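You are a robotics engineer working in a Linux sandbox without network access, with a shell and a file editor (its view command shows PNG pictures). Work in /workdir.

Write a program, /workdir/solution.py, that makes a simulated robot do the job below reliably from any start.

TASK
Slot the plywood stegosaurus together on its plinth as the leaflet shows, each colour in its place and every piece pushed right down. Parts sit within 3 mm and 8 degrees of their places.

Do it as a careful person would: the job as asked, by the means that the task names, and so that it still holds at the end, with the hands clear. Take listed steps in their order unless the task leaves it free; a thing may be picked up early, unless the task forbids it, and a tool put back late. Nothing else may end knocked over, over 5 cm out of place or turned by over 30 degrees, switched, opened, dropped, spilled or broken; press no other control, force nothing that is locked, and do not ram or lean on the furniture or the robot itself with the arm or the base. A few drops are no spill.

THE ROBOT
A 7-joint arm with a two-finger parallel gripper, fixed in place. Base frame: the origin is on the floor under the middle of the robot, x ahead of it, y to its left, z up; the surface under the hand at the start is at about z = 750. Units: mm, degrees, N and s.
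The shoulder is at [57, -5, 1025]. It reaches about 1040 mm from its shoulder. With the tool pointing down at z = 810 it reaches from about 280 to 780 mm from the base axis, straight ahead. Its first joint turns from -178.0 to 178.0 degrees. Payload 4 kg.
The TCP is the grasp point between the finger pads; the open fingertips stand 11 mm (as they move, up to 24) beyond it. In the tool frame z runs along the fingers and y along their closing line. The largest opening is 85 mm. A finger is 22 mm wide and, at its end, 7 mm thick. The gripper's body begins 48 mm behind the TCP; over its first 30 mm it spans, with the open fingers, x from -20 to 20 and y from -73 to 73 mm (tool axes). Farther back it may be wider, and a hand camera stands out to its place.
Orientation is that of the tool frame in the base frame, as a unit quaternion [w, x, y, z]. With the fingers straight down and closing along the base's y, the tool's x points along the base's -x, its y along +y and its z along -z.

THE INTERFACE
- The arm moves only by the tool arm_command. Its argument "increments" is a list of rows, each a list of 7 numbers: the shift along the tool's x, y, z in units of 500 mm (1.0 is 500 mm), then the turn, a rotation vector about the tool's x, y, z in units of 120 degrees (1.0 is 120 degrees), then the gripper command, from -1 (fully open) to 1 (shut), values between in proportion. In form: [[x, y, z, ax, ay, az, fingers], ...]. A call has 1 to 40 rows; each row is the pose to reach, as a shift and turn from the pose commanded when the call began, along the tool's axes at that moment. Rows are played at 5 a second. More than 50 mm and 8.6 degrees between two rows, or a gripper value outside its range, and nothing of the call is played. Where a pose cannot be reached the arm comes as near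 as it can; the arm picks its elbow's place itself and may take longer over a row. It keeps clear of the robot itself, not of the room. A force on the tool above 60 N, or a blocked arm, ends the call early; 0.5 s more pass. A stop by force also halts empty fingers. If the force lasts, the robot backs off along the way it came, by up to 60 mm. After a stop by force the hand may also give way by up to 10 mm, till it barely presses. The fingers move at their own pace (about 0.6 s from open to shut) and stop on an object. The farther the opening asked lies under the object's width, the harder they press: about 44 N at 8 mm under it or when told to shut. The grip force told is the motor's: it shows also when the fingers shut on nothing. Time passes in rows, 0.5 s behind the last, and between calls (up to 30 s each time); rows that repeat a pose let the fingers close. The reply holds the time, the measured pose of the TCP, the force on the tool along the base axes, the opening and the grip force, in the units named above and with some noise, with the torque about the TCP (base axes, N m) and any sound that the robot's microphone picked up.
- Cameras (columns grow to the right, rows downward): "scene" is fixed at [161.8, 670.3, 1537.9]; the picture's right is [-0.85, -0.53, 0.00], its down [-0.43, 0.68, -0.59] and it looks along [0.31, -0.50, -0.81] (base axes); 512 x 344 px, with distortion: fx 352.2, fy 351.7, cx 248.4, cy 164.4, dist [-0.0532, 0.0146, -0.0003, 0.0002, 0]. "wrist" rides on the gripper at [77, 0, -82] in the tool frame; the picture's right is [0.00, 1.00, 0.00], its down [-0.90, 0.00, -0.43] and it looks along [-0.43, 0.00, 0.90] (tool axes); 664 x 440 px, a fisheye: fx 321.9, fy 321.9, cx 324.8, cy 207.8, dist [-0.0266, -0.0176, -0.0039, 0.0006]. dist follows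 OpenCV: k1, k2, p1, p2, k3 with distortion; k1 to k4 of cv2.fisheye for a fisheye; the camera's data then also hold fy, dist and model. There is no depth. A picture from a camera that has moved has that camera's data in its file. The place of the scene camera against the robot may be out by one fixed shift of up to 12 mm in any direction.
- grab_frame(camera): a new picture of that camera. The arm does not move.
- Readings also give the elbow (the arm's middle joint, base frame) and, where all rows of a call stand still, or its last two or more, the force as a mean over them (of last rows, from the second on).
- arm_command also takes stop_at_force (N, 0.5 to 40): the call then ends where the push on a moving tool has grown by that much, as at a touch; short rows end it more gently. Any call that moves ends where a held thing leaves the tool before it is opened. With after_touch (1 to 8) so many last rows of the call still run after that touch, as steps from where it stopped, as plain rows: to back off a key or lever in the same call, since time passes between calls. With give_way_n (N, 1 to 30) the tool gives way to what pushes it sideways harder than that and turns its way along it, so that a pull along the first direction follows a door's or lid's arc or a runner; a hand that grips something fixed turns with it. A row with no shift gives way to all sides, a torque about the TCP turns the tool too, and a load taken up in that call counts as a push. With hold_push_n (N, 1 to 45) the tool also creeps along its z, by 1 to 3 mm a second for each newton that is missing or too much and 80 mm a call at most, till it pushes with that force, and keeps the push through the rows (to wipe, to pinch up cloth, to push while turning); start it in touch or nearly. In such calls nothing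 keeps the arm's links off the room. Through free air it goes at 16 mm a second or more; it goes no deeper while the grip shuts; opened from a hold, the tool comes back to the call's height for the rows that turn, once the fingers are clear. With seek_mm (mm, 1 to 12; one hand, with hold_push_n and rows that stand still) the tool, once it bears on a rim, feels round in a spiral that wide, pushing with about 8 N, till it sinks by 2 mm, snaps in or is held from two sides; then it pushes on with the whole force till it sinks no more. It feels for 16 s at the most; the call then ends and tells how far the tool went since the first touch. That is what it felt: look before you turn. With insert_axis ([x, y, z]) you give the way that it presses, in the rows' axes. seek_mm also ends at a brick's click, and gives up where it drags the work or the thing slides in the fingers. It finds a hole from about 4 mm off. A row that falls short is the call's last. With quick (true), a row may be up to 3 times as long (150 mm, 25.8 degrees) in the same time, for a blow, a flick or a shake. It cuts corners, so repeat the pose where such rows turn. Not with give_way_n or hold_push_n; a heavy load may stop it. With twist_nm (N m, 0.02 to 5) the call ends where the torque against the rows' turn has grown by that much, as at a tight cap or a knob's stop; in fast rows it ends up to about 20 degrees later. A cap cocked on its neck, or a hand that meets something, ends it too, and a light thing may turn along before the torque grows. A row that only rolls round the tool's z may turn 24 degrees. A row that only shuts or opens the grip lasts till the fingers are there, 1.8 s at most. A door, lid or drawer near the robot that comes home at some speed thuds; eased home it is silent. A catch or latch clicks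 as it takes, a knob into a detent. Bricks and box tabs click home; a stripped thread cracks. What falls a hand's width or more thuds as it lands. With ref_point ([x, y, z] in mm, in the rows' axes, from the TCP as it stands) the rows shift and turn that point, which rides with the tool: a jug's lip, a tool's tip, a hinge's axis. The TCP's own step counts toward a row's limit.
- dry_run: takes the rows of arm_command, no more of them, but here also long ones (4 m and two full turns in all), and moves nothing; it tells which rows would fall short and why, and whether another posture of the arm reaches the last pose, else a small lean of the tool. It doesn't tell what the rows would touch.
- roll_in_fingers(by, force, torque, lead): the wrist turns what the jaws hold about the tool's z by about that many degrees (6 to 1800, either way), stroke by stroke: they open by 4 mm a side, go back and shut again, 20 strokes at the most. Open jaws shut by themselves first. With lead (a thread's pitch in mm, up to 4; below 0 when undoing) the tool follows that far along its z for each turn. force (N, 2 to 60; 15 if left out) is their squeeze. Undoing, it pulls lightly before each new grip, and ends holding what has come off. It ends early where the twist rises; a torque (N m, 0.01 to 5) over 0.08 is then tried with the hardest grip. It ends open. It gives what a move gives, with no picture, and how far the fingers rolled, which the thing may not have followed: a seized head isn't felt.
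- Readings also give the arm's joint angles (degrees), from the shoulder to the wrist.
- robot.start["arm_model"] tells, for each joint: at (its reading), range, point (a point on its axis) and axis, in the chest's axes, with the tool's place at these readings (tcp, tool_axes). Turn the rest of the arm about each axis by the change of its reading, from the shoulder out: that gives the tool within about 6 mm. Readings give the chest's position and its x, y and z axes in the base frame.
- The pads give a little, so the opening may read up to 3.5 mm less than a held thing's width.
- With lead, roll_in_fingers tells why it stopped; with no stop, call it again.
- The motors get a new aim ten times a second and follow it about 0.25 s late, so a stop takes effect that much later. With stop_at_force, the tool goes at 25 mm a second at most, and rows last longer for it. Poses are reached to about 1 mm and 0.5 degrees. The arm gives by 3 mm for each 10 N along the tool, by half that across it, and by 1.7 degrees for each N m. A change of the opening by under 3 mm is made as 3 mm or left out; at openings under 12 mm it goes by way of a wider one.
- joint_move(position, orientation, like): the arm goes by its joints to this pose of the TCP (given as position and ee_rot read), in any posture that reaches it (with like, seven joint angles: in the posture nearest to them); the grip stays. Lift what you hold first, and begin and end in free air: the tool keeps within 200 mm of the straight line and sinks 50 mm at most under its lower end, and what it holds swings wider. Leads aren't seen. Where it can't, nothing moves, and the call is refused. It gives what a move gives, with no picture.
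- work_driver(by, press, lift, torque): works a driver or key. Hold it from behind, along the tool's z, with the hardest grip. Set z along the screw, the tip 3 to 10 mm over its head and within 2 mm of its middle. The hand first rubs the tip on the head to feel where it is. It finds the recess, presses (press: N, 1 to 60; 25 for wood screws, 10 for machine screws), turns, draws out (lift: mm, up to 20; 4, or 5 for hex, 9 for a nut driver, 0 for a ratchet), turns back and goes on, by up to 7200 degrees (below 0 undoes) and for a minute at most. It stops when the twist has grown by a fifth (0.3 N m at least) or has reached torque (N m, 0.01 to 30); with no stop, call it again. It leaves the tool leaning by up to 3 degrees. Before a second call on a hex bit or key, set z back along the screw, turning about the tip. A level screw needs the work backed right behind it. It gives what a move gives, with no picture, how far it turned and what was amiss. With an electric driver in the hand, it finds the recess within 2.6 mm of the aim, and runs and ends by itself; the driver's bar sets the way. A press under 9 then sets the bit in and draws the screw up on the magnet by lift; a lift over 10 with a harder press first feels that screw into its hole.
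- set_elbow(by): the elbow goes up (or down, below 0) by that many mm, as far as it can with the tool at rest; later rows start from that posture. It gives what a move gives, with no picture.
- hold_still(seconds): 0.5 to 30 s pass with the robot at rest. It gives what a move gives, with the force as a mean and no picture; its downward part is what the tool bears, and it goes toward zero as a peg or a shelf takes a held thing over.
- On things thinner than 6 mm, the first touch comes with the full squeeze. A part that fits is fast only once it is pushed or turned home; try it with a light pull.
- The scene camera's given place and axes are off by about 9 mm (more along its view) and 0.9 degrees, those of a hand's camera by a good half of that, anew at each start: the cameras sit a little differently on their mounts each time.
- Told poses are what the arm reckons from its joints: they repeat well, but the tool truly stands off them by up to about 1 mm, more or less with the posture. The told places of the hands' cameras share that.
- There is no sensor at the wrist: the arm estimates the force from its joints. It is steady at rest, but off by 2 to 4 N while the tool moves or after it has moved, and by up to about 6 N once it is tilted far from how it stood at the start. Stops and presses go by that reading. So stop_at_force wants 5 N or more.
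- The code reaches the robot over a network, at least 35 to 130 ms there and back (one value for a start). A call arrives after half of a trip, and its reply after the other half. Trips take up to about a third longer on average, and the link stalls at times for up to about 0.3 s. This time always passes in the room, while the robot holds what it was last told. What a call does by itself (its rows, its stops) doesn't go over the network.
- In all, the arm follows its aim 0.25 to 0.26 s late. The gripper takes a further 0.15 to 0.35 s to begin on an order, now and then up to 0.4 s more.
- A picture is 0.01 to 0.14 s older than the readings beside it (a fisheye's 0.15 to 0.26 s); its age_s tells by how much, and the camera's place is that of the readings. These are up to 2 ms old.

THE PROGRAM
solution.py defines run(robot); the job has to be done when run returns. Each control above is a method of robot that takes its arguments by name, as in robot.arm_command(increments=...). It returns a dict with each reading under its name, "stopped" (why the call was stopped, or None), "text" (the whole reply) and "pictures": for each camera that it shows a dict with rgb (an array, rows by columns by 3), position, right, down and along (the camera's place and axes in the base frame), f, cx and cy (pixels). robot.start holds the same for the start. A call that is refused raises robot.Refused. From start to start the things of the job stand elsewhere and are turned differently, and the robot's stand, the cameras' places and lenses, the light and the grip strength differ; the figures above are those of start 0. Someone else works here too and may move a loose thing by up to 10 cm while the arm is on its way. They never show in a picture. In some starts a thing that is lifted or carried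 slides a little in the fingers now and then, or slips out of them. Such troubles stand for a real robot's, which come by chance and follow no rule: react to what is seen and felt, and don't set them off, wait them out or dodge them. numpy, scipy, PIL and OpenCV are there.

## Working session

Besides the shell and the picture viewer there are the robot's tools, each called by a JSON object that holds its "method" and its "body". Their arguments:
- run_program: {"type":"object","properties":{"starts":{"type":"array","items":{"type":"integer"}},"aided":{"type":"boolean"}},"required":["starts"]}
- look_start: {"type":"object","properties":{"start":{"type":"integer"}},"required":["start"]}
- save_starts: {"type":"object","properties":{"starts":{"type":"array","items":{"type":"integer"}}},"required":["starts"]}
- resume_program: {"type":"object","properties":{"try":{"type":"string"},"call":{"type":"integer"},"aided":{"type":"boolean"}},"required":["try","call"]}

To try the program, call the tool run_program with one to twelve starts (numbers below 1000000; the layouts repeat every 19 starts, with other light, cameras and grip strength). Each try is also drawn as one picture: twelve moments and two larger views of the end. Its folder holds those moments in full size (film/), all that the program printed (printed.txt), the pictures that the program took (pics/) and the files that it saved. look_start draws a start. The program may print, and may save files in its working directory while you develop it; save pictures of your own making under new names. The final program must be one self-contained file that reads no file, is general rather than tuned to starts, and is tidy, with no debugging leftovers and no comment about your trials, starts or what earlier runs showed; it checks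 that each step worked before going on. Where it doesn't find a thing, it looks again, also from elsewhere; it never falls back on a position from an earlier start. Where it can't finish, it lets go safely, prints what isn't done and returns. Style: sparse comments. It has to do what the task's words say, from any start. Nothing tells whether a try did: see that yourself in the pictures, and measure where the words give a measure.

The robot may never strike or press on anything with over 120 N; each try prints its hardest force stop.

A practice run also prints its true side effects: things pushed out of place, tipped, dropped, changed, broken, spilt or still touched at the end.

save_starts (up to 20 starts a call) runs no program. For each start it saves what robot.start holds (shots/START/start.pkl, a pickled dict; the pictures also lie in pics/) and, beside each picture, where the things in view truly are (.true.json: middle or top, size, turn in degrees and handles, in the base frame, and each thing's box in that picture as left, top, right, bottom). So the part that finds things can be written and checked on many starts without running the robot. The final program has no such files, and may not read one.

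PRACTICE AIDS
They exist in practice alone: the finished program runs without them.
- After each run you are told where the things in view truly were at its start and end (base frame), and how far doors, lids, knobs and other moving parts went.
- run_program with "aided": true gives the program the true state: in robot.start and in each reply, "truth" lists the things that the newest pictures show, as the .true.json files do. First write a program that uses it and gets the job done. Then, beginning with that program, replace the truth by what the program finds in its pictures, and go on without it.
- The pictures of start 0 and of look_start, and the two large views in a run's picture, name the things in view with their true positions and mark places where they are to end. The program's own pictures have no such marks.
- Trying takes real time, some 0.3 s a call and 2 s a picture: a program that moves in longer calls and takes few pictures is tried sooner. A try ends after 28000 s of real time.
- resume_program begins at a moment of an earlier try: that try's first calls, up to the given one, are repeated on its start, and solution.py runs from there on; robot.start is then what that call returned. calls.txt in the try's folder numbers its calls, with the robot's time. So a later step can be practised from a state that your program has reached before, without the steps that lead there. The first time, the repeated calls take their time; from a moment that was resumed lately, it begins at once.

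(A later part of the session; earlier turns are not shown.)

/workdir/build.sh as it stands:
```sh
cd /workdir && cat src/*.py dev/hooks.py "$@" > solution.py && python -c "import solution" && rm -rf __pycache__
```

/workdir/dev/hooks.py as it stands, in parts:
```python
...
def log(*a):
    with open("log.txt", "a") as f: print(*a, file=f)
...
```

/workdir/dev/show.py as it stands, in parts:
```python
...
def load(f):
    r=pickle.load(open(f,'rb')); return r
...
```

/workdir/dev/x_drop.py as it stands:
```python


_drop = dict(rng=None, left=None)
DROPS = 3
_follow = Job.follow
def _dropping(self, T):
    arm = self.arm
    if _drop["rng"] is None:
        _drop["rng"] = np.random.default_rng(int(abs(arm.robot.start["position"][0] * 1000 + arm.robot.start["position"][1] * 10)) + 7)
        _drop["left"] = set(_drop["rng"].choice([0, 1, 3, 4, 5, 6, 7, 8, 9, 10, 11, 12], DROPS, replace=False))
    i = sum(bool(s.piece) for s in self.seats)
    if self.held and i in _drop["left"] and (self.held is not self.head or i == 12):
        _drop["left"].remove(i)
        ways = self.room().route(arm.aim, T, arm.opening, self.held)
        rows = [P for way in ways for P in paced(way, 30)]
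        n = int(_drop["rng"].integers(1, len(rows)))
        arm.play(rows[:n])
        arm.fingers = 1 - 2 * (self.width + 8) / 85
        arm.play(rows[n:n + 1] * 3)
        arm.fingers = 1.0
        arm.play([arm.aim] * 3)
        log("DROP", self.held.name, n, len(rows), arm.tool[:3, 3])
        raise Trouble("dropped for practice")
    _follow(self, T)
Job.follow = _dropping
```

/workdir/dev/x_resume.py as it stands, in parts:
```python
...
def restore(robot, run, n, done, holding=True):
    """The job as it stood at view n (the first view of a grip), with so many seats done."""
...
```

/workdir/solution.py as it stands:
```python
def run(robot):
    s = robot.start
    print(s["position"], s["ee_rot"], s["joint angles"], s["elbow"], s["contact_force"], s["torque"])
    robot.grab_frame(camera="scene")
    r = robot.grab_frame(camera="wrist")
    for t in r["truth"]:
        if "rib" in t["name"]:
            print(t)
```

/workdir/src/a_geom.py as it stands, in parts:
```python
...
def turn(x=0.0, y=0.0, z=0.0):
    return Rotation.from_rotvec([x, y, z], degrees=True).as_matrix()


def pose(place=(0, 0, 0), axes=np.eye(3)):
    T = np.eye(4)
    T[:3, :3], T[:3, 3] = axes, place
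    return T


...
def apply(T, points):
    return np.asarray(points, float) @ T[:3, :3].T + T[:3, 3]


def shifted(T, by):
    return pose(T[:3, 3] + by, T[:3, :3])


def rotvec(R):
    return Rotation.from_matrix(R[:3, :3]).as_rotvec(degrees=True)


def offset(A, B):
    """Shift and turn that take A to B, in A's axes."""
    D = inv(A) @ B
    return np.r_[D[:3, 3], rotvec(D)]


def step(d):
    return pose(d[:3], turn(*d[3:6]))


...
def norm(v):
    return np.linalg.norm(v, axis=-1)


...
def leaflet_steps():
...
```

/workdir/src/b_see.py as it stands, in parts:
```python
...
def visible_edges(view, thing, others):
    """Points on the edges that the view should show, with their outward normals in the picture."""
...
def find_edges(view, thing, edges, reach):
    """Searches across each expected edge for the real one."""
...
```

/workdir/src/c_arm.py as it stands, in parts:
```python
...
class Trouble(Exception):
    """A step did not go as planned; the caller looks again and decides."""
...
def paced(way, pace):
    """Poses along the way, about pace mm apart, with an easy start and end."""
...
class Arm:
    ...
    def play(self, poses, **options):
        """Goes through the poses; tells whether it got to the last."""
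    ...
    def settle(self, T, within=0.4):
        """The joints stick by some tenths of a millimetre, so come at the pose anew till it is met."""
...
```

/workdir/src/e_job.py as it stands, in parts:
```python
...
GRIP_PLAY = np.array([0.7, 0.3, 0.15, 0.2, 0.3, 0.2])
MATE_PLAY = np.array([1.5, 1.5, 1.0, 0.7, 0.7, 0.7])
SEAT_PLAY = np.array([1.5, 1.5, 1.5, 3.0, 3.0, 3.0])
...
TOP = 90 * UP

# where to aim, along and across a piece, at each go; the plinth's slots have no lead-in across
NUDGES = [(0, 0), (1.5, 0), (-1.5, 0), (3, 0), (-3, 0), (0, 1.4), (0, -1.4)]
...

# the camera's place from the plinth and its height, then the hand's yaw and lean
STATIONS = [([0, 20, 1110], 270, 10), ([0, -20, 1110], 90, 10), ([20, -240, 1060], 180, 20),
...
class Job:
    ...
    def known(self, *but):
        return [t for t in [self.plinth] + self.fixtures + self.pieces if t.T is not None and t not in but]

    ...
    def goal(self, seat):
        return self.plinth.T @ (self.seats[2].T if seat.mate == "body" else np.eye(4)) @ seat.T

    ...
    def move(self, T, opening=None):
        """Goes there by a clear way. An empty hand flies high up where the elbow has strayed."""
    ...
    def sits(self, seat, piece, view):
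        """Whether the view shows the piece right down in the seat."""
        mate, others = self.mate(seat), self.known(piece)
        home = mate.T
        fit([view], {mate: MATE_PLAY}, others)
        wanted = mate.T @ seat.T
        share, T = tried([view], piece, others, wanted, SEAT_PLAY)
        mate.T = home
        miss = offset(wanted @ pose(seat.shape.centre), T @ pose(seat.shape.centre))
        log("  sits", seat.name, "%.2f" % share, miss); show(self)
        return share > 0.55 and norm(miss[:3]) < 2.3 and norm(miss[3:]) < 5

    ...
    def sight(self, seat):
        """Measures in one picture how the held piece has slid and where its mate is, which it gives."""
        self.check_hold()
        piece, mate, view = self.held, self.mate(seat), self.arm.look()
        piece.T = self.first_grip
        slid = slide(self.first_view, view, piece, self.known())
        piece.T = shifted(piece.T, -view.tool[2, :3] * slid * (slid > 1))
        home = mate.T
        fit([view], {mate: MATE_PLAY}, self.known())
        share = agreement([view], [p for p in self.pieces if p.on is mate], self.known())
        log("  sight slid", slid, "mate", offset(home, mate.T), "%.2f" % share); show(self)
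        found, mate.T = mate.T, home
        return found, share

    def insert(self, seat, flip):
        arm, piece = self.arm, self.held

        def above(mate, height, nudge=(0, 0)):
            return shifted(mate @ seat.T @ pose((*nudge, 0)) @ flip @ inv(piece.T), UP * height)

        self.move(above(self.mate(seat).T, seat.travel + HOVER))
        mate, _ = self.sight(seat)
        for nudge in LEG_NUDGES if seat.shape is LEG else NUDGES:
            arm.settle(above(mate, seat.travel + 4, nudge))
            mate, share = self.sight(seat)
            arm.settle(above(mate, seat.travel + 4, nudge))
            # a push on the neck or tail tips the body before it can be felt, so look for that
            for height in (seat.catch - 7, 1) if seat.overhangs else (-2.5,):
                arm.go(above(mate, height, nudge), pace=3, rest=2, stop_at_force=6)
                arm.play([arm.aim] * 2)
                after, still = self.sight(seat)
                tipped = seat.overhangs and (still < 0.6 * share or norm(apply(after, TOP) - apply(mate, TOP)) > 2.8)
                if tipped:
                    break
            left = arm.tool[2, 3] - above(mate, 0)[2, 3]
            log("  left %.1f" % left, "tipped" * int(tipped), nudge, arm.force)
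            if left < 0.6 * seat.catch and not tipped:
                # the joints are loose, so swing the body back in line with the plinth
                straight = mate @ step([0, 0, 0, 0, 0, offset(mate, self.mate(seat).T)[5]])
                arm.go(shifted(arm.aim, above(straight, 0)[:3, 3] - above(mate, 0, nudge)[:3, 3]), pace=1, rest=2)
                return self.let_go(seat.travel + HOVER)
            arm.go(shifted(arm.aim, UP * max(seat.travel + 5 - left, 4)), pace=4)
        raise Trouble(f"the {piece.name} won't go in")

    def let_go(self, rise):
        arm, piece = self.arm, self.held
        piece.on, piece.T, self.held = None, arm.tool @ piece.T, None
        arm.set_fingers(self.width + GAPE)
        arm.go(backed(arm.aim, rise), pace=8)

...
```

```bash
cd /workdir && cat > dev/t_aim.py <<'EOF'
from dev.lib import *
import sys
name=sys.argv[2]; seat=[s for s in leaflet_steps() if s.name==name][0]
for d in sorted(glob.glob(f'runs/{sys.argv[1]}_*')):
    v=None; sights=[]; out=[]; on=False
    for l in open(d+'/log.txt'):
        if l.startswith('    view'): v=int(l.split()[1])
        if l.startswith('SEAT'): on=l.startswith('SEAT '+name); sights=[]; first=True; out+=['|']*on
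        if on and l.startswith('  sight'): sights.append((v,float(l.split()[-1])))
        if on and l.startswith('  left'):
            k=1 if first else 0; first=False
            a,b=(load(f'{d}/view{n}.pkl') for n,_ in sights[k:k+2])
            th={t[0]:t[3] for t in a['things']}
            H=b['tool']@inv(a['tool'])@[t[3] for t in a['things'] if t[4]][0]
            e=apply(inv(th['body']@seat.T),H[:3,3])
            r='X' if len(sights)==k+2 else 'r' if 'tipped' in l else 'OK'
            out.append('%s(%.1f,%.1f)'%(r,e[0],e[1])); sights=[]
    print(d[-8:],*out)
EOF
python -m dev.t_aim 014 head; python -m dev.t_aim 014 tail
```

```text
start115 | OK(0.1,-0.0)
start118 | X(-0.2,0.2) X(1.3,-0.4) X(-1.3,-0.4) X(3.6,-0.1) X(-2.6,0.4) X(-0.2,1.8) OK(-0.4,-1.3)
start123 | X(0.3,-0.1) X(1.7,-0.4) r(-1.4,-0.4) r(2.8,-0.1) r(-2.9,-0.6) OK(0.3,1.0)
start124 | OK(-0.3,-0.2)
start125 | X(-0.3,-0.6) X(1.5,0.2) r(-1.1,-0.2) X(3.3,-0.1) r(-2.7,0.0) X(0.0,1.0) r(0.2,-1.2) | OK(-0.3,-0.4)
start126 | X(0.5,-0.3) X(1.9,-0.0) r(-1.4,-0.4) X(3.3,0.2) X(-2.8,-0.2) X(0.1,2.2) X(0.3,-1.5) | OK(0.0,-0.1)
start127 | X(-0.2,-0.3) OK(0.7,-0.2)
start128 | OK(0.0,-0.5)
start129 | X(-0.2,-0.3) OK(1.4,-0.4)
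start130 | OK(-0.5,0.5)
start131 | OK(0.1,-0.1) | X(-0.0,-0.2) r(1.6,-0.5) X(-1.4,0.1) X(2.9,-0.3) X(-3.1,-0.3) X(-0.1,1.6) X(0.2,-1.6) | OK(-0.0,-0.3)
start132 | OK(-0.3,0.2)
start115 | X(-0.4,0.1) OK(0.8,-0.1)
start118 | OK(-0.3,-0.2)
start123 | X(-0.5,0.0) OK(1.6,0.3)
start124 | OK(-0.1,-0.3)
start125 | OK(-0.4,0.1)
start126 | X(-0.7,0.5) OK(1.4,0.2)
start127 | X(0.2,0.3) X(1.4,1.5) OK(-1.6,-0.4)
start128 | OK(-0.2,0.3)
start129 | OK(-0.5,0.2)
start130 | OK(-0.7,-0.1)
start131 | OK(-0.1,0.2)
start132 | X(0.1,0.2) X(1.1,1.2) OK(-1.2,0.3)
```

```bash
cd /workdir && for s in 118 123 125 127; do echo $s; grep -A400 "SEAT head" runs/014_start$s/log.txt | grep -E "^    view" | sed -n '2p;4p'; done; echo tail;  grep -A400 "SEAT tail" runs/014_start127/log.txt | grep -E "^    view" | sed -n '2p;4p'
cat > dev/x_head.py <<'EOF'


def run(robot):
    z = robot.start["time_s"]
    RUN, N, DONE = min(CASES, key=lambda c: abs(c[3] - z))[:3]
    job = restore(robot, RUN, N, DONE); arm, piece, seat = job.arm, job.held, job.seats[DONE]
    flip = min((np.eye(4), HALF_TURN), key=lambda F: norm(rotvec(inv(arm.tool) @ job.goal(seat) @ F @ inv(piece.T))))
    def above(mate, height, nudge=(0, 0), tilt=(0, 0, 0)):
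        return shifted(mate @ seat.T @ pose((*nudge, 0), turn(*tilt)) @ flip @ inv(piece.T), UP * height)
    arm.settle(above(job.body.T, seat.travel + 4))
    res = {}
    for nudge in NUDGE_SET:
        for mode, (ax, ay, pitch, yaw, dwell) in MODES.items():
            mate, share = job.sight(seat)
            arm.settle(above(mate, seat.travel + 4, nudge))
            top, r = seat.catch + 1, "O"
            for height in (seat.catch - 7, 1):
                if ax + ay + pitch + yaw == 0:
                    arm.go(above(mate, height, nudge), pace=3, rest=4)
                else:
                    n = 36
                    ways = []
                    for i in range(1, n + 1):
                        e = min(1, (n - i) / 6, i / 4)
                        h = np.interp(i, [0, 5, 5 + dwell, n - 8], [top, top - 4, top - 4, height])
                        ways.append(above(mate, h, np.add(nudge, e * np.array([ax * np.sin(i * 0.8), ay * np.cos(i * 0.8)])), (0, e * pitch * np.sin(i * 1.1), e * yaw * np.cos(i * 1.1))))
                    arm.play(ways + ways[-1:] * 3)
                top = height
                after, still = job.sight(seat)
                if still < 0.6 * share or norm(apply(after, TOP) - apply(mate, TOP)) > 2.8:
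                    r = "X" if height > 1 else "r"
                    break
            res.setdefault(mode, []).append(r)
            arm.go(shifted(arm.aim, UP * (seat.travel + 4 - height)), pace=3, rest=3)
    for mode in res:
        print(mode, MODES[mode], "".join(res[mode]))
EOF
grep -h "^4[0-9][0-9] \|^5[0-9][0-9] " /dev/null
```

```text
118
    view 102 c509 cpu 45.3
    view 104 c517 cpu 45.9
123
    view 90 c437 cpu 36.8
    view 92 c446 cpu 37.6
125
    view 108 c533 cpu 54.1
    view 110 c542 cpu 54.9
127
    view 88 c422 cpu 37.2
    view 90 c432 cpu 37.9
tail
    view 77 c373 cpu 33.4
    view 79 c381 cpu 34.0
```

```bash
cd /workdir && t() { grep "^$2 " runs/014_start$1/calls.txt | awk '{print $2}'; }; cat > dev/x_cases.py <<EOF

CASES = [("014_start118", 102, 12, $(t 118 517)), ("014_start123", 90, 12, $(t 123 446)), ("014_start125", 108, 12, $(t 125 542)), ("014_start127", 77, 11, $(t 127 381))]
NUDGE_SET = [(0, 0), (0.8, 0.7), (-0.8, 0.7), (0.8, -0.7), (-0.8, -0.7), (0, 1.3), (0, -1.3), (0, 0)]
MODES = dict(A=(0, 0, 0, 0, 0), B=(1.5, 1.0, 0, 0, 8), C=(1.5, 0, 0, 0, 8), D=(1.5, 2.0, 0, 0, 8), E=(1.0, 1.0, 1.5, 2.0, 8))
EOF
cat dev/x_cases.py; sh build.sh dev/x_resume.py dev/x_cases.py dev/x_head.py
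```

```text
CASES = [("014_start118", 102, 12, 847.0), ("014_start123", 90, 12, 711.4), ("014_start125", 108, 12, 925.5), ("014_start127", 77, 11, 579.8)]
NUDGE_SET = [(0, 0), (0.8, 0.7), (-0.8, 0.7), (0.8, -0.7), (-0.8, -0.7), (0, 1.3), (0, -1.3), (0, 0)]
MODES = dict(A=(0, 0, 0, 0, 0), B=(1.5, 1.0, 0, 0, 8), C=(1.5, 0, 0, 0, 8), D=(1.5, 2.0, 0, 0, 8), E=(1.0, 1.0, 1.5, 2.0, 8))
```

{"method": "resume_program", "body": {"try": "014_start118", "call": 517, "aided": true}}

```text
start 118: the program ran to its end; ended at 1481 s after 257 calls; force stops 0; side effects: dino head is still touched; picture: runs/019_start118/film.png
truly, at the start (base frame, mm): leg piece middle [530.0, 435.0, 795.0], turned 0.0 degrees; leg piece middle [530.0, 490.0, 795.0], turned 0.0 degrees; dinosaur body middle [675.0, 242.0, 785.0], turned -90.0 degrees; rib piece middle [530.0, 0.0, 787.0], turned 0.0 degrees; rib piece middle [630.0, 55.0, 791.0], turned 0.0 degrees; rib piece middle [530.0, -55.0, 791.0], turned 0.0 degrees; rib piece middle [530.0, 55.0, 787.0], turned 0.0 degrees; back plate middle [530.0, 545.0, 780.0], turned 0.0 degrees; back plate middle [630.0, 460.0, 785.0], turned -90.0 degrees; back plate middle [630.0, -20.0, 785.0], turned -90.0 degrees; back plate middle [630.0, 540.0, 780.0], turned -90.0 degrees; dinosaur head middle [727.0, 195.0, 757.0], turned 71.0 degrees; tail piece middle [525.0, 110.0, 786.0], turned 0.0 degrees
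truly, at the end (base frame, mm): leg piece middle [570.0, 204.0, 801.0], turned 0.0 degrees; leg piece middle [570.0, 284.0, 801.0], turned 0.0 degrees; dinosaur body middle [570.0, 231.0, 835.0], turned -90.0 degrees; rib piece middle [570.0, 305.0, 855.0], turned 0.0 degrees; rib piece middle [570.0, 264.0, 859.0], turned 0.0 degrees; rib piece middle [570.0, 224.0, 859.0], turned 0.0 degrees; rib piece middle [570.0, 184.0, 855.0], turned 0.0 degrees; back plate middle [570.0, 184.0, 884.0], turned 90.0 degrees; back plate middle [570.0, 264.0, 897.0], turned -90.0 degrees; back plate middle [570.0, 224.0, 897.0], turned -90.0 degrees; back plate middle [571.0, 305.0, 884.0], turned -90.0 degrees; dinosaur head middle [570.0, 389.0, 861.0], turned -90.0 degrees; tail piece middle [569.0, 114.0, 850.0], turned 0.0 degrees; dinosaur plinth middle [570.0, 244.0, 768.0], turned -90.0 degrees; dinosaur board middle [530.0, 245.0, 760.0], turned -90.0 degrees; dinosaur leaflet middle [874.0, 270.0, 883.0], turned -89.0 degrees
A (0, 0, 0, 0, 0) XXXOOXXX
B (1.5, 1.0, 0, 0, 8) OXXXOXXO
C (1.5, 0, 0, 0, 8) XXXOOXXX
D (1.5, 2.0, 0, 0, 8) XXXOOXXO
E (1.0, 1.0, 1.5, 2.0, 8) OXXOOXOX
```

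{"method": "resume_program", "body": {"try": "014_start123", "call": 446, "aided": true}}

```text
start 123: the program ran to its end; ended at 1368 s after 271 calls; force stops 0; side effects: dino head is still touched; picture: runs/020_start123/film.png
truly, at the start (base frame, mm): leg piece middle [530.0, 435.0, 795.0], turned 0.0 degrees; leg piece middle [530.0, 490.0, 795.0], turned 0.0 degrees; dinosaur body middle [675.0, 242.0, 785.0], turned -90.0 degrees; rib piece middle [530.0, 0.0, 787.0], turned 0.0 degrees; rib piece middle [630.0, 55.0, 791.0], turned 0.0 degrees; rib piece middle [530.0, -55.0, 791.0], turned 0.0 degrees; rib piece middle [530.0, 55.0, 787.0], turned 0.0 degrees; back plate middle [530.0, 545.0, 780.0], turned 0.0 degrees; back plate middle [630.0, 460.0, 785.0], turned -90.0 degrees; back plate middle [630.0, -20.0, 785.0], turned -90.0 degrees; back plate middle [630.0, 540.0, 780.0], turned -90.0 degrees; dinosaur head middle [475.0, 151.0, 772.0], turned 85.0 degrees; tail piece middle [525.0, 110.0, 786.0], turned 0.0 degrees; dinosaur board middle [530.0, 245.0, 760.0], turned -90.0 degrees; dinosaur plinth middle [570.0, 245.0, 768.0], turned -90.0 degrees
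truly, at the end (base frame, mm): leg piece middle [570.0, 204.0, 801.0], turned 0.0 degrees; leg piece middle [571.0, 284.0, 801.0], turned 0.0 degrees; dinosaur body middle [570.0, 231.0, 835.0], turned -90.0 degrees; rib piece middle [571.0, 304.0, 855.0], turned 0.0 degrees; rib piece middle [571.0, 264.0, 859.0], turned 0.0 degrees; rib piece middle [570.0, 224.0, 859.0], turned 0.0 degrees; rib piece middle [570.0, 184.0, 855.0], turned 0.0 degrees; back plate middle [570.0, 184.0, 884.0], turned 90.0 degrees; back plate middle [571.0, 264.0, 897.0], turned -90.0 degrees; back plate middle [571.0, 224.0, 897.0], turned -90.0 degrees; back plate middle [571.0, 304.0, 884.0], turned -90.0 degrees; dinosaur head middle [571.0, 389.0, 861.0], turned -90.0 degrees; tail piece middle [569.0, 113.0, 850.0], turned 0.0 degrees; dinosaur plinth middle [570.0, 244.0, 768.0], turned -90.0 degrees; dinosaur board middle [530.0, 245.0, 760.0], turned -90.0 degrees; dinosaur leaflet middle [849.0, 257.0, 883.0], turned -98.0 degrees
A (0, 0, 0, 0, 0) XOrXXrXX
B (1.5, 1.0, 0, 0, 8) XOXXXOXX
C (1.5, 0, 0, 0, 8) OOOXXOXX
D (1.5, 2.0, 0, 0, 8) XOXXXOXX
E (1.0, 1.0, 1.5, 2.0, 8) OOOXXXXO
```

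{"method": "resume_program", "body": {"try": "014_start127", "call": 381, "aided": true}}

```text
start 127: the program ran to its end; ended at 1392 s after 302 calls; force stops 0; side effects: dino spikes is still touched; picture: runs/021_start127/film.png
truly, at the start (base frame, mm): leg piece middle [530.0, 335.0, 795.0], turned 0.0 degrees; leg piece middle [530.0, 390.0, 795.0], turned 0.0 degrees; dinosaur body middle [675.0, 142.0, 785.0], turned -90.0 degrees; rib piece middle [530.0, -100.0, 787.0], turned 0.0 degrees; rib piece middle [630.0, -45.0, 791.0], turned 0.0 degrees; rib piece middle [530.0, -155.0, 791.0], turned 0.0 degrees; rib piece middle [530.0, -45.0, 787.0], turned 0.0 degrees; back plate middle [530.0, 445.0, 780.0], turned 0.0 degrees; back plate middle [630.0, 360.0, 785.0], turned -90.0 degrees; back plate middle [630.0, -120.0, 785.0], turned -90.0 degrees; back plate middle [630.0, 440.0, 780.0], turned -90.0 degrees; dinosaur head middle [592.0, 310.0, 772.0], turned -179.0 degrees; tail piece middle [525.0, 10.0, 786.0], turned 0.0 degrees
truly, at the end (base frame, mm): leg piece middle [569.0, 105.0, 801.0], turned 0.0 degrees; leg piece middle [570.0, 185.0, 801.0], turned 0.0 degrees; dinosaur body middle [569.0, 132.0, 835.0], turned -91.0 degrees; rib piece middle [571.0, 205.0, 855.0], turned -1.0 degrees; rib piece middle [570.0, 165.0, 859.0], turned -1.0 degrees; rib piece middle [569.0, 125.0, 859.0], turned -1.0 degrees; rib piece middle [569.0, 85.0, 855.0], turned -1.0 degrees; back plate middle [569.0, 85.0, 884.0], turned 89.0 degrees; back plate middle [570.0, 166.0, 897.0], turned -91.0 degrees; back plate middle [570.0, 125.0, 897.0], turned -91.0 degrees; back plate middle [571.0, 205.0, 884.0],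 turned -91.0 degrees; dinosaur head middle [591.0, 310.0, 772.0], turned -179.0 degrees; tail piece middle [567.0, 14.0, 875.0], turned -1.0 degrees; dinosaur plinth middle [570.0, 145.0, 768.0], turned -90.0 degrees; dinosaur board middle [530.0, 145.0, 760.0], turned -90.0 degrees; dinosaur leaflet middle [848.0, 128.0, 883.0], turned -81.0 degrees
A (0, 0, 0, 0, 0) XOOXOOXX
B (1.5, 1.0, 0, 0, 8) OOOOOOXO
C (1.5, 0, 0, 0, 8) OOOXOOXO
D (1.5, 2.0, 0, 0, 8) OOOOOOXO
E (1.0, 1.0, 1.5, 2.0, 8) OOOOOOOO
```

```bash
cd /workdir && cat > dev/t_neck.py <<'EOF'
from dev.lib import *
seat=leaflet_steps()[-1]
def resid(v,t,others,sel=None):
    e=visible_edges(v,t,others); tg,w=find_edges(v,t,e,3)
    m=((tg-e[1])*e[2]).sum(1); P=t.shape.points[e[0]]; side=np.abs(e[2][:,0])>0.8
    out=[]
    for s in (-1,1):
        k=(w>0)&e[3]&side&(np.sign(e[2][:,0])==s)&(sel(P) if sel else True)
        out.append((k.sum(), np.median(m[k])*s if k.any() else np.nan))
    return out
for run,ns in (('014_start118',(103,104,106)),('014_start123',(91,92,94)),('014_start126',(87,88,112,113)),('014_start125',(109,110,136,137)),('014_start131',(92,93,116,117)),('014_start127',(89,90))):
    for n in ns:
        v=V(run,n); th=TH(v); body=[t for t in th if t.name=='body'][0]; head=[t for t in th if t.name=='head'][0]
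        T0=body.T.copy()
        a=resid(v,body,th,lambda P:P[:,0]>100); b=resid(v,head,th)
        fit([v],{body:MATE_PLAY},th,(2.5,1.5,1.5))
        d=apply(inv(T0)@body.T,[134,0,36])-[134,0,36]
        print(run[-3:],n,'neck',*['%d:%.2f'%x for x in a],'head',*['%d:%.2f'%x for x in b],'body-only shift',d, 'head in tool',head.T[:3,3])
EOF
python -m dev.t_neck; for s in 118 123 126; do grep "  grip" runs/014_start$s/log.txt | tr -d '[' | awk '{printf "%s ", $3}'; echo; done
```

```text
118 103 neck 10:-0.21 10:-0.50 head 17:2.03 17:1.08 body-only shift [ 0.08 -0.16  0.03] head in tool [ 8.68  0.34 27.93]
118 104 neck 7:-0.33 7:-0.39 head 17:2.05 17:1.05 body-only shift [-0.04 -0.17  0.02] head in tool [ 8.68  0.34 27.93]
118 106 neck 8:-0.26 8:-0.39 head 17:1.69 17:0.66 body-only shift [ 0.05 -0.15  0.11] head in tool [ 8.68  0.34 27.93]
123 91 neck 9:0.20 9:-0.11 head 37:-1.36 16:-2.56 body-only shift [-0.24  0.01 -0.21] head in tool [ 8.33  1.17 28.51]
123 92 neck 7:0.13 7:-0.03 head 39:-1.75 17:-2.79 body-only shift [-0.41  0.02 -0.26] head in tool [ 8.33  1.17 28.51]
123 94 neck 8:0.15 8:0.02 head 37:-1.63 17:-2.81 body-only shift [-0.47  0.04 -0.31] head in tool [ 8.33  1.17 28.51]
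126 87 neck 9:0.25 9:-0.02 head 22:0.66 17:0.15 body-only shift [-0.29  0.09 -0.16] head in tool [ 8.16  0.86 27.88]
126 88 neck 6:0.45 6:-0.03 head 22:0.41 17:-0.24 body-only shift [-0.01  0.09 -0.06] head in tool [ 8.16  0.86 27.88]
126 112 neck 9:0.27 9:0.07 head 23:0.63 17:-0.27 body-only shift [-0.02  0.05 -0.1 ] head in tool [ 8.18  0.81 28.27]
126 113 neck 7:-0.01 7:0.11 head 23:0.66 17:-0.18 body-only shift [-0.5   0.01 -0.3 ] head in tool [ 8.18  0.81 28.27]
125 109 neck 9:0.03 9:-0.40 head 23:-0.58 17:-1.85 body-only shift [-0.45 -0.08 -0.26] head in tool [ 8.53  0.8  28.75]
125 110 neck 7:-0.38 7:-0.34 head 22:-0.57 17:-1.99 body-only shift [-0.07 -0.16 -0.11] head in tool [ 8.53  0.8  28.75]
125 136 neck 9:0.12 9:-0.38 head 21:-0.02 17:-1.58 body-only shift [ 0.15 -0.04 -0.04] head in tool [ 8.35  0.56 28.3 ]
125 137 neck 6:-0.25 6:-0.28 head 22:1.18 17:-0.36 body-only shift [-0.55 -0.13 -0.24] head in tool [ 8.35  0.56 28.3 ]
131 92 neck 9:-0.08 13:-0.16 head 34:-0.03 17:-1.09 body-only shift [-0.32 -0.06 -0.13] head in tool [ 8.4   0.52 28.3 ]
131 93 neck 7:-0.20 7:-0.34 head 37:0.89 17:-0.26 body-only shift [-0.43 -0.14 -0.23] head in tool [ 8.4   0.52 28.3 ]
131 116 neck 9:-2.09 9:0.89 head 25:1.55 17:0.60 body-only shift [0.26 0.39 0.11] head in tool [ 9.1   0.36 28.25]
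131 117 neck 8:0.15 12:0.07 head 25:0.76 16:-0.31 body-only shift [-0.62 -0.04 -0.34] head in tool [ 9.1   0.36 28.25]
127 89 neck 7:0.09 10:-0.38 head 23:0.41 18:-0.78 body-only shift [-0.59 -0.05 -0.1 ] head in tool [ 5.82 -0.23 30.93]
127 90 neck 6:0.18 9:-0.20 head 23:-0.50 18:-1.65 body-only shift [-0.16 -0.02 -0.07] head in tool [ 5.82 -0.23 30.93]
-0.09 -0.15 0.45 -0.05 -0.43 -0.19 0.32 0.37 -0.47 0.31 0.34 0.2 -0.36 -0.16 0.34 
-0.58 0.43 -0.77 -0.46 -0.66 -0.74 -0.73 0.57 0.78 0.18 -0.47 -0.86 1.17 
-0.74 -0.7 -0.42 -0.82 -0.89 -0.78 1.11 0.33 0.01 0.68 0.84 1.02 0.86 0.81 
```

```bash
cd /workdir && python - <<'EOF'
p='src/e_job.py'
s=open(p).read()
s=s.replace('''        home = mate.T
        fit([view], {mate: MATE_PLAY}, self.known())
        share = agreement''','''        home = mate.T
        before = piece.T
        fit([view], {mate: MATE_PLAY, piece: FINGER_PLAY}, self.known())
        share = agreement''')
s=s.replace('''log("  sight slid", slid, "mate"''','''log("  sight slid", slid, "side %.2f" % offset(before, piece.T)[1], "mate"''')
s=s.replace('''MATE_PLAY = ''','''FINGER_PLAY = np.array([0, 0.6, 0, 0, 0, 0])
MATE_PLAY = ''',1)
s=s.replace("norm(miss[3:]) < 5","norm(miss[3:]) < 7")
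open(p,'w').write(s)
EOF
sed -i 's/^MODES.*/MODES = dict(A=(0, 0, 0, 0, 0), C=(1.5, 0, 0, 0, 8), E=(1.0, 1.0, 1.5, 2.0, 8), F=(1.2, 0.5, 1.5, 2.0, 8))/; s/^NUDGE_SET.*/NUDGE_SET = [(0, 0), (0.8, 0.5), (-0.8, 0.5), (0.8, -0.5), (-0.8, -0.5), (0, 0), (0, 0), (0, 0)]/' dev/x_cases.py; sh build.sh dev/x_resume.py dev/x_cases.py dev/x_head.py
```

```text
(no output)
```

{"method": "resume_program", "body": {"try": "014_start118", "call": 517, "aided": true}}

```text
start 118: the program ran to its end; ended at 1389 s after 219 calls; force stops 0; side effects: dino head is still touched; picture: runs/022_start118/film.png
truly, at the start (base frame, mm): leg piece middle [530.0, 435.0, 795.0], turned 0.0 degrees; leg piece middle [530.0, 490.0, 795.0], turned 0.0 degrees; dinosaur body middle [675.0, 242.0, 785.0], turned -90.0 degrees; rib piece middle [530.0, 0.0, 787.0], turned 0.0 degrees; rib piece middle [630.0, 55.0, 791.0], turned 0.0 degrees; rib piece middle [530.0, -55.0, 791.0], turned 0.0 degrees; rib piece middle [530.0, 55.0, 787.0], turned 0.0 degrees; back plate middle [530.0, 545.0, 780.0], turned 0.0 degrees; back plate middle [630.0, 460.0, 785.0], turned -90.0 degrees; back plate middle [630.0, -20.0, 785.0], turned -90.0 degrees; back plate middle [630.0, 540.0, 780.0], turned -90.0 degrees; dinosaur head middle [727.0, 195.0, 757.0], turned 71.0 degrees; tail piece middle [525.0, 110.0, 786.0], turned 0.0 degrees
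truly, at the end (base frame, mm): leg piece middle [570.0, 204.0, 801.0], turned 0.0 degrees; leg piece middle [570.0, 284.0, 801.0], turned 0.0 degrees; dinosaur body middle [570.0, 231.0, 835.0], turned -90.0 degrees; rib piece middle [571.0, 304.0, 855.0], turned 0.0 degrees; rib piece middle [570.0, 264.0, 859.0], turned 0.0 degrees; rib piece middle [570.0, 224.0, 859.0], turned 0.0 degrees; rib piece middle [569.0, 184.0, 855.0], turned -1.0 degrees; back plate middle [570.0, 184.0, 884.0], turned 89.0 degrees; back plate middle [571.0, 265.0, 897.0], turned -90.0 degrees; back plate middle [570.0, 225.0, 897.0], turned -90.0 degrees; back plate middle [571.0, 305.0, 884.0], turned -90.0 degrees; dinosaur head middle [571.0, 389.0, 860.0], turned -90.0 degrees; tail piece middle [569.0, 113.0, 850.0], turned 0.0 degrees; dinosaur plinth middle [570.0, 244.0, 768.0], turned -90.0 degrees; dinosaur board middle [530.0, 245.0, 760.0], turned -90.0 degrees; dinosaur leaflet middle [874.0, 270.0, 883.0], turned -89.0 degrees
A (0, 0, 0, 0, 0) OXXXOXOO
C (1.5, 0, 0, 0, 8) OXXOOOOX
E (1.0, 1.0, 1.5, 2.0, 8) OXXOOXOX
F (1.2, 0.5, 1.5, 2.0, 8) XXOOOXXO
```

{"method": "resume_program", "body": {"try": "014_start123", "call": 446, "aided": true}}

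```text
start 123: the program ran to its end; ended at 1281 s after 225 calls; force stops 0; side effects: dino head is still touched; picture: runs/023_start123/film.png
truly, at the start (base frame, mm): leg piece middle [530.0, 435.0, 795.0], turned 0.0 degrees; leg piece middle [530.0, 490.0, 795.0], turned 0.0 degrees; dinosaur body middle [675.0, 242.0, 785.0], turned -90.0 degrees; rib piece middle [530.0, 0.0, 787.0], turned 0.0 degrees; rib piece middle [630.0, 55.0, 791.0], turned 0.0 degrees; rib piece middle [530.0, -55.0, 791.0], turned 0.0 degrees; rib piece middle [530.0, 55.0, 787.0], turned 0.0 degrees; back plate middle [530.0, 545.0, 780.0], turned 0.0 degrees; back plate middle [630.0, 460.0, 785.0], turned -90.0 degrees; back plate middle [630.0, -20.0, 785.0], turned -90.0 degrees; back plate middle [630.0, 540.0, 780.0], turned -90.0 degrees; dinosaur head middle [475.0, 151.0, 772.0], turned 85.0 degrees; tail piece middle [525.0, 110.0, 786.0], turned 0.0 degrees; dinosaur board middle [530.0, 245.0, 760.0], turned -90.0 degrees; dinosaur plinth middle [570.0, 245.0, 768.0], turned -90.0 degrees
truly, at the end (base frame, mm): leg piece middle [571.0, 205.0, 801.0], turned 0.0 degrees; leg piece middle [571.0, 285.0, 801.0], turned 0.0 degrees; dinosaur body middle [571.0, 232.0, 835.0], turned -90.0 degrees; rib piece middle [571.0, 305.0, 855.0], turned 0.0 degrees; rib piece middle [571.0, 265.0, 859.0], turned 0.0 degrees; rib piece middle [571.0, 225.0, 859.0], turned 0.0 degrees; rib piece middle [571.0, 185.0, 855.0], turned 0.0 degrees; back plate middle [571.0, 265.0, 897.0], turned -90.0 degrees; back plate middle [571.0, 225.0, 897.0], turned -90.0 degrees; back plate middle [571.0, 305.0, 884.0], turned -90.0 degrees; dinosaur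 head middle [570.0, 391.0, 860.0], turned -90.0 degrees; tail piece middle [571.0, 114.0, 850.0], turned 0.0 degrees; dinosaur plinth middle [570.0, 245.0, 768.0], turned -90.0 degrees; dinosaur board middle [530.0, 245.0, 760.0], turned -90.0 degrees; dinosaur leaflet middle [849.0, 257.0, 883.0], turned -98.0 degrees
A (0, 0, 0, 0, 0) XrXXXrOO
C (1.5, 0, 0, 0, 8) OrOXXrOX
E (1.0, 1.0, 1.5, 2.0, 8) OrOXXOOO
F (1.2, 0.5, 1.5, 2.0, 8) rrOXOXOO
```

{"method": "resume_program", "body": {"try": "014_start125", "call": 542, "aided": true}}

```text
start 125: the program ran to its end; ended at 1505 s after 239 calls; force stops 0; side effects: dino head is still touched; picture: runs/024_start125/film.png
truly, at the start (base frame, mm): leg piece middle [580.0, 335.0, 795.0], turned 0.0 degrees; leg piece middle [580.0, 390.0, 795.0], turned 0.0 degrees; dinosaur body middle [725.0, 142.0, 785.0], turned -90.0 degrees; rib piece middle [580.0, -100.0, 787.0], turned 0.0 degrees; rib piece middle [680.0, -45.0, 791.0], turned 0.0 degrees; rib piece middle [580.0, -155.0, 791.0], turned 0.0 degrees; rib piece middle [580.0, -45.0, 787.0], turned 0.0 degrees; back plate middle [580.0, 445.0, 780.0], turned 0.0 degrees; back plate middle [680.0, 360.0, 785.0], turned -90.0 degrees; back plate middle [680.0, -120.0, 785.0], turned -90.0 degrees; back plate middle [680.0, 440.0, 780.0], turned -90.0 degrees; dinosaur head middle [573.0, 308.0, 772.0], turned 176.0 degrees; tail piece middle [575.0, 10.0, 786.0], turned 0.0 degrees; dinosaur board middle [580.0, 145.0, 760.0], turned -90.0 degrees; dinosaur plinth middle [620.0, 145.0, 768.0], turned -90.0 degrees
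truly, at the end (base frame, mm): leg piece middle [621.0, 105.0, 801.0], turned 0.0 degrees; leg piece middle [620.0, 185.0, 801.0], turned 0.0 degrees; dinosaur body middle [620.0, 132.0, 835.0], turned -89.0 degrees; rib piece middle [619.0, 205.0, 855.0], turned 1.0 degrees; rib piece middle [620.0, 165.0, 859.0], turned 1.0 degrees; rib piece middle [621.0, 125.0, 859.0], turned 1.0 degrees; rib piece middle [621.0, 85.0, 855.0], turned 1.0 degrees; back plate middle [622.0, 85.0, 884.0], turned -89.0 degrees; back plate middle [620.0, 165.0, 897.0], turned -89.0 degrees; back plate middle [621.0, 125.0, 897.0], turned -89.0 degrees; back plate middle [619.0, 205.0, 884.0], turned -89.0 degrees; dinosaur head middle [618.0, 291.0, 861.0], turned -90.0 degrees; tail piece middle [622.0, 14.0, 850.0], turned 1.0 degrees; dinosaur plinth middle [620.0, 145.0, 768.0], turned -90.0 degrees; dinosaur board middle [580.0, 145.0, 760.0], turned -90.0 degrees; dinosaur leaflet middle [909.0, 154.0, 883.0], turned -88.0 degrees
A (0, 0, 0, 0, 0) OXXOXOOO
C (1.5, 0, 0, 0, 8) OXXOOXOX
E (1.0, 1.0, 1.5, 2.0, 8) OXXOOOXO
F (1.2, 0.5, 1.5, 2.0, 8) XOXOOOOO
```

```bash
cd /workdir && python - <<'EOF'
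p='src/e_job.py'
s=open(p).read()
i=s.index("    def insert(self, seat, flip):"); j=s.index("    def let_go(")
s=s[:i]+'''    def wiggle_on(self, seat, mate, share, above):
        """The least rub on the neck or tail tips the body unfelt, so wiggles the piece on and looks whether it did."""
        arm = self.arm
        for top, bottom in ((seat.catch + 1, seat.catch - 7), (seat.catch - 7, 0)):
            way = [above(bottom + (top - bottom) * rest, sway) for rest, sway in zip(SINKING, WIGGLE)]
            arm.play(paced([arm.aim, way[0]], 5) + way)
            after, still = self.sight(seat)
            if still < 0.6 * share or norm(apply(after, TOP) - apply(mate, TOP)) > 2.8:
                log("  tipped", bottom)
                return False
        return True

    def insert(self, seat, flip):
        arm, piece = self.arm, self.held
        mate, nudge = self.mate(seat).T, (0, 0)

        def above(height, sway=np.zeros(6)):
            return shifted(mate @ seat.T @ pose((*nudge, 0)) @ step(sway) @ flip @ inv(piece.T), UP * height)

        self.move(above(seat.travel + HOVER))
        mate, _ = self.sight(seat)
        for nudge in FINE_NUDGES if seat.shape in (LEG, HEAD) else NUDGES:
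            arm.settle(above(seat.travel + 4))
            mate, share = self.sight(seat)
            arm.settle(above(seat.travel + 4))
            if seat.overhangs:
                level = self.wiggle_on(seat, mate, share, above)
            else:
                arm.go(above(-2.5), pace=3, rest=2, stop_at_force=6)
                arm.play([arm.aim] * 2)
                self.sight(seat)
                level = True
            left = arm.tool[2, 3] - above(0)[2, 3]
            log("  left %.1f" % left, "tipped" * int(not level), nudge, arm.force)
            if level and left < 0.6 * seat.catch:
                # the joints are loose, so swing the body back in line with the plinth
                skew = above(0)[:3, 3]
                mate, nudge = mate @ step([0, 0, 0, 0, 0, offset(mate, self.mate(seat).T)[5]]), (0, 0)
                arm.go(shifted(arm.aim, above(0)[:3, 3] - skew), pace=1, rest=2)
                return self.let_go(seat.travel + HOVER)
            arm.go(shifted(arm.aim, UP * max(seat.travel + 5 - left, 4)), pace=4)
        raise Trouble(f"the {piece.name} won't go in")

'''+s[j:]
i=s.index("# where to aim"); j=s.index("# the camera's place from")
s=s[:i]+'''# where to aim, along and across a piece, at each go; the plinth's slots and the head's have no lead-in across
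NUDGES = [(0, 0), (1.5, 0), (-1.5, 0), (3, 0), (-3, 0), (0, 1.4), (0, -1.4)]
FINE_NUDGES = [(0, 0), (0, -0.4), (0, 0.4), (1.3, 0), (-1.3, 0), (0, -0.9), (0, 0.9),
               (1.3, 0.5), (-1.3, -0.5), (1.3, -0.5), (-1.3, 0.5)]

SINKING = np.interp(range(39), [0, 4, 12, 27], [0.9, 0.5, 0.5, 0])
WIGGLE = [np.interp(i, [0, 4, 30, 36], [0, 1, 1, 0])
          * np.array([np.sin(0.8 * i), np.cos(0.8 * i), 0, 0, 1.5 * np.sin(1.1 * i), 2 * np.cos(1.1 * i)])
          for i in range(1, 40)]

'''+s[j:]
open(p,'w').write(s)
EOF
sed -i 's/l.startswith(.  left.):/l.startswith("  left"):/' dev/t_aim.py; sh build.sh dev/x_drop.py; cat dev/t_plan.py | tail -22
```

```text
    job.cleats=[Thing("cleat", CLEAT, None, job.plinth.T @ pose((x, y, 0))) for x in (-80, 80) for y in (-37, 37)]
    job.fixtures.append(Thing('leaflet',LEAFLET,None,pose((px+165,py,750))))
    for s,p in list(zip(job.seats,job.pieces))[:done]: p.T=job.goal(s); s.piece=p
    return job
if __name__=='__main__':
  rng=np.random.default_rng(1)
  for k in range(26):
    i=k%13
    if i==2: continue
    px,py=PL[rng.integers(19)]; job=mk(px,py,i); piece,seat=job.pieces[i],job.seats[i]
    room=job.room(piece)
    while True:
        rs=rests(piece.shape); rest=rs[1+rng.integers(len(rs)//2-1)]
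        T=pose((px+rng.uniform(-120,100),py+rng.uniform(-320,320),0),turn(z=rng.uniform(0,360)))@rest
        if room.gap_round(piece.shape,T)>0: break
    gap=room.gap_round(piece.shape,T); out=[]; t=time.time()
    for n in range(3):
        if job.seating(piece,T,seat)[0]<8: out.append('OK'); break
        c,place,G,w=regrasp(piece.shape,T,room,room.free_spots(T[:3,3]),lambda P: job.seating(piece,P,seat)[0])
        if place is None: out.append('FAIL'); break
        out.append('c%.1f w%.0f lean %.0f>%.0f up%s'%(c,w,*np.degrees(np.arcsin([(T@G)[2,0],(place@G)[2,0]])),place[2,:3].round().astype(int))); T=place
    print(piece.name,rest[2,:3].round(1),'gap %.0f'%gap,out,'%.1fs'%(time.time()-t),flush=True)
```

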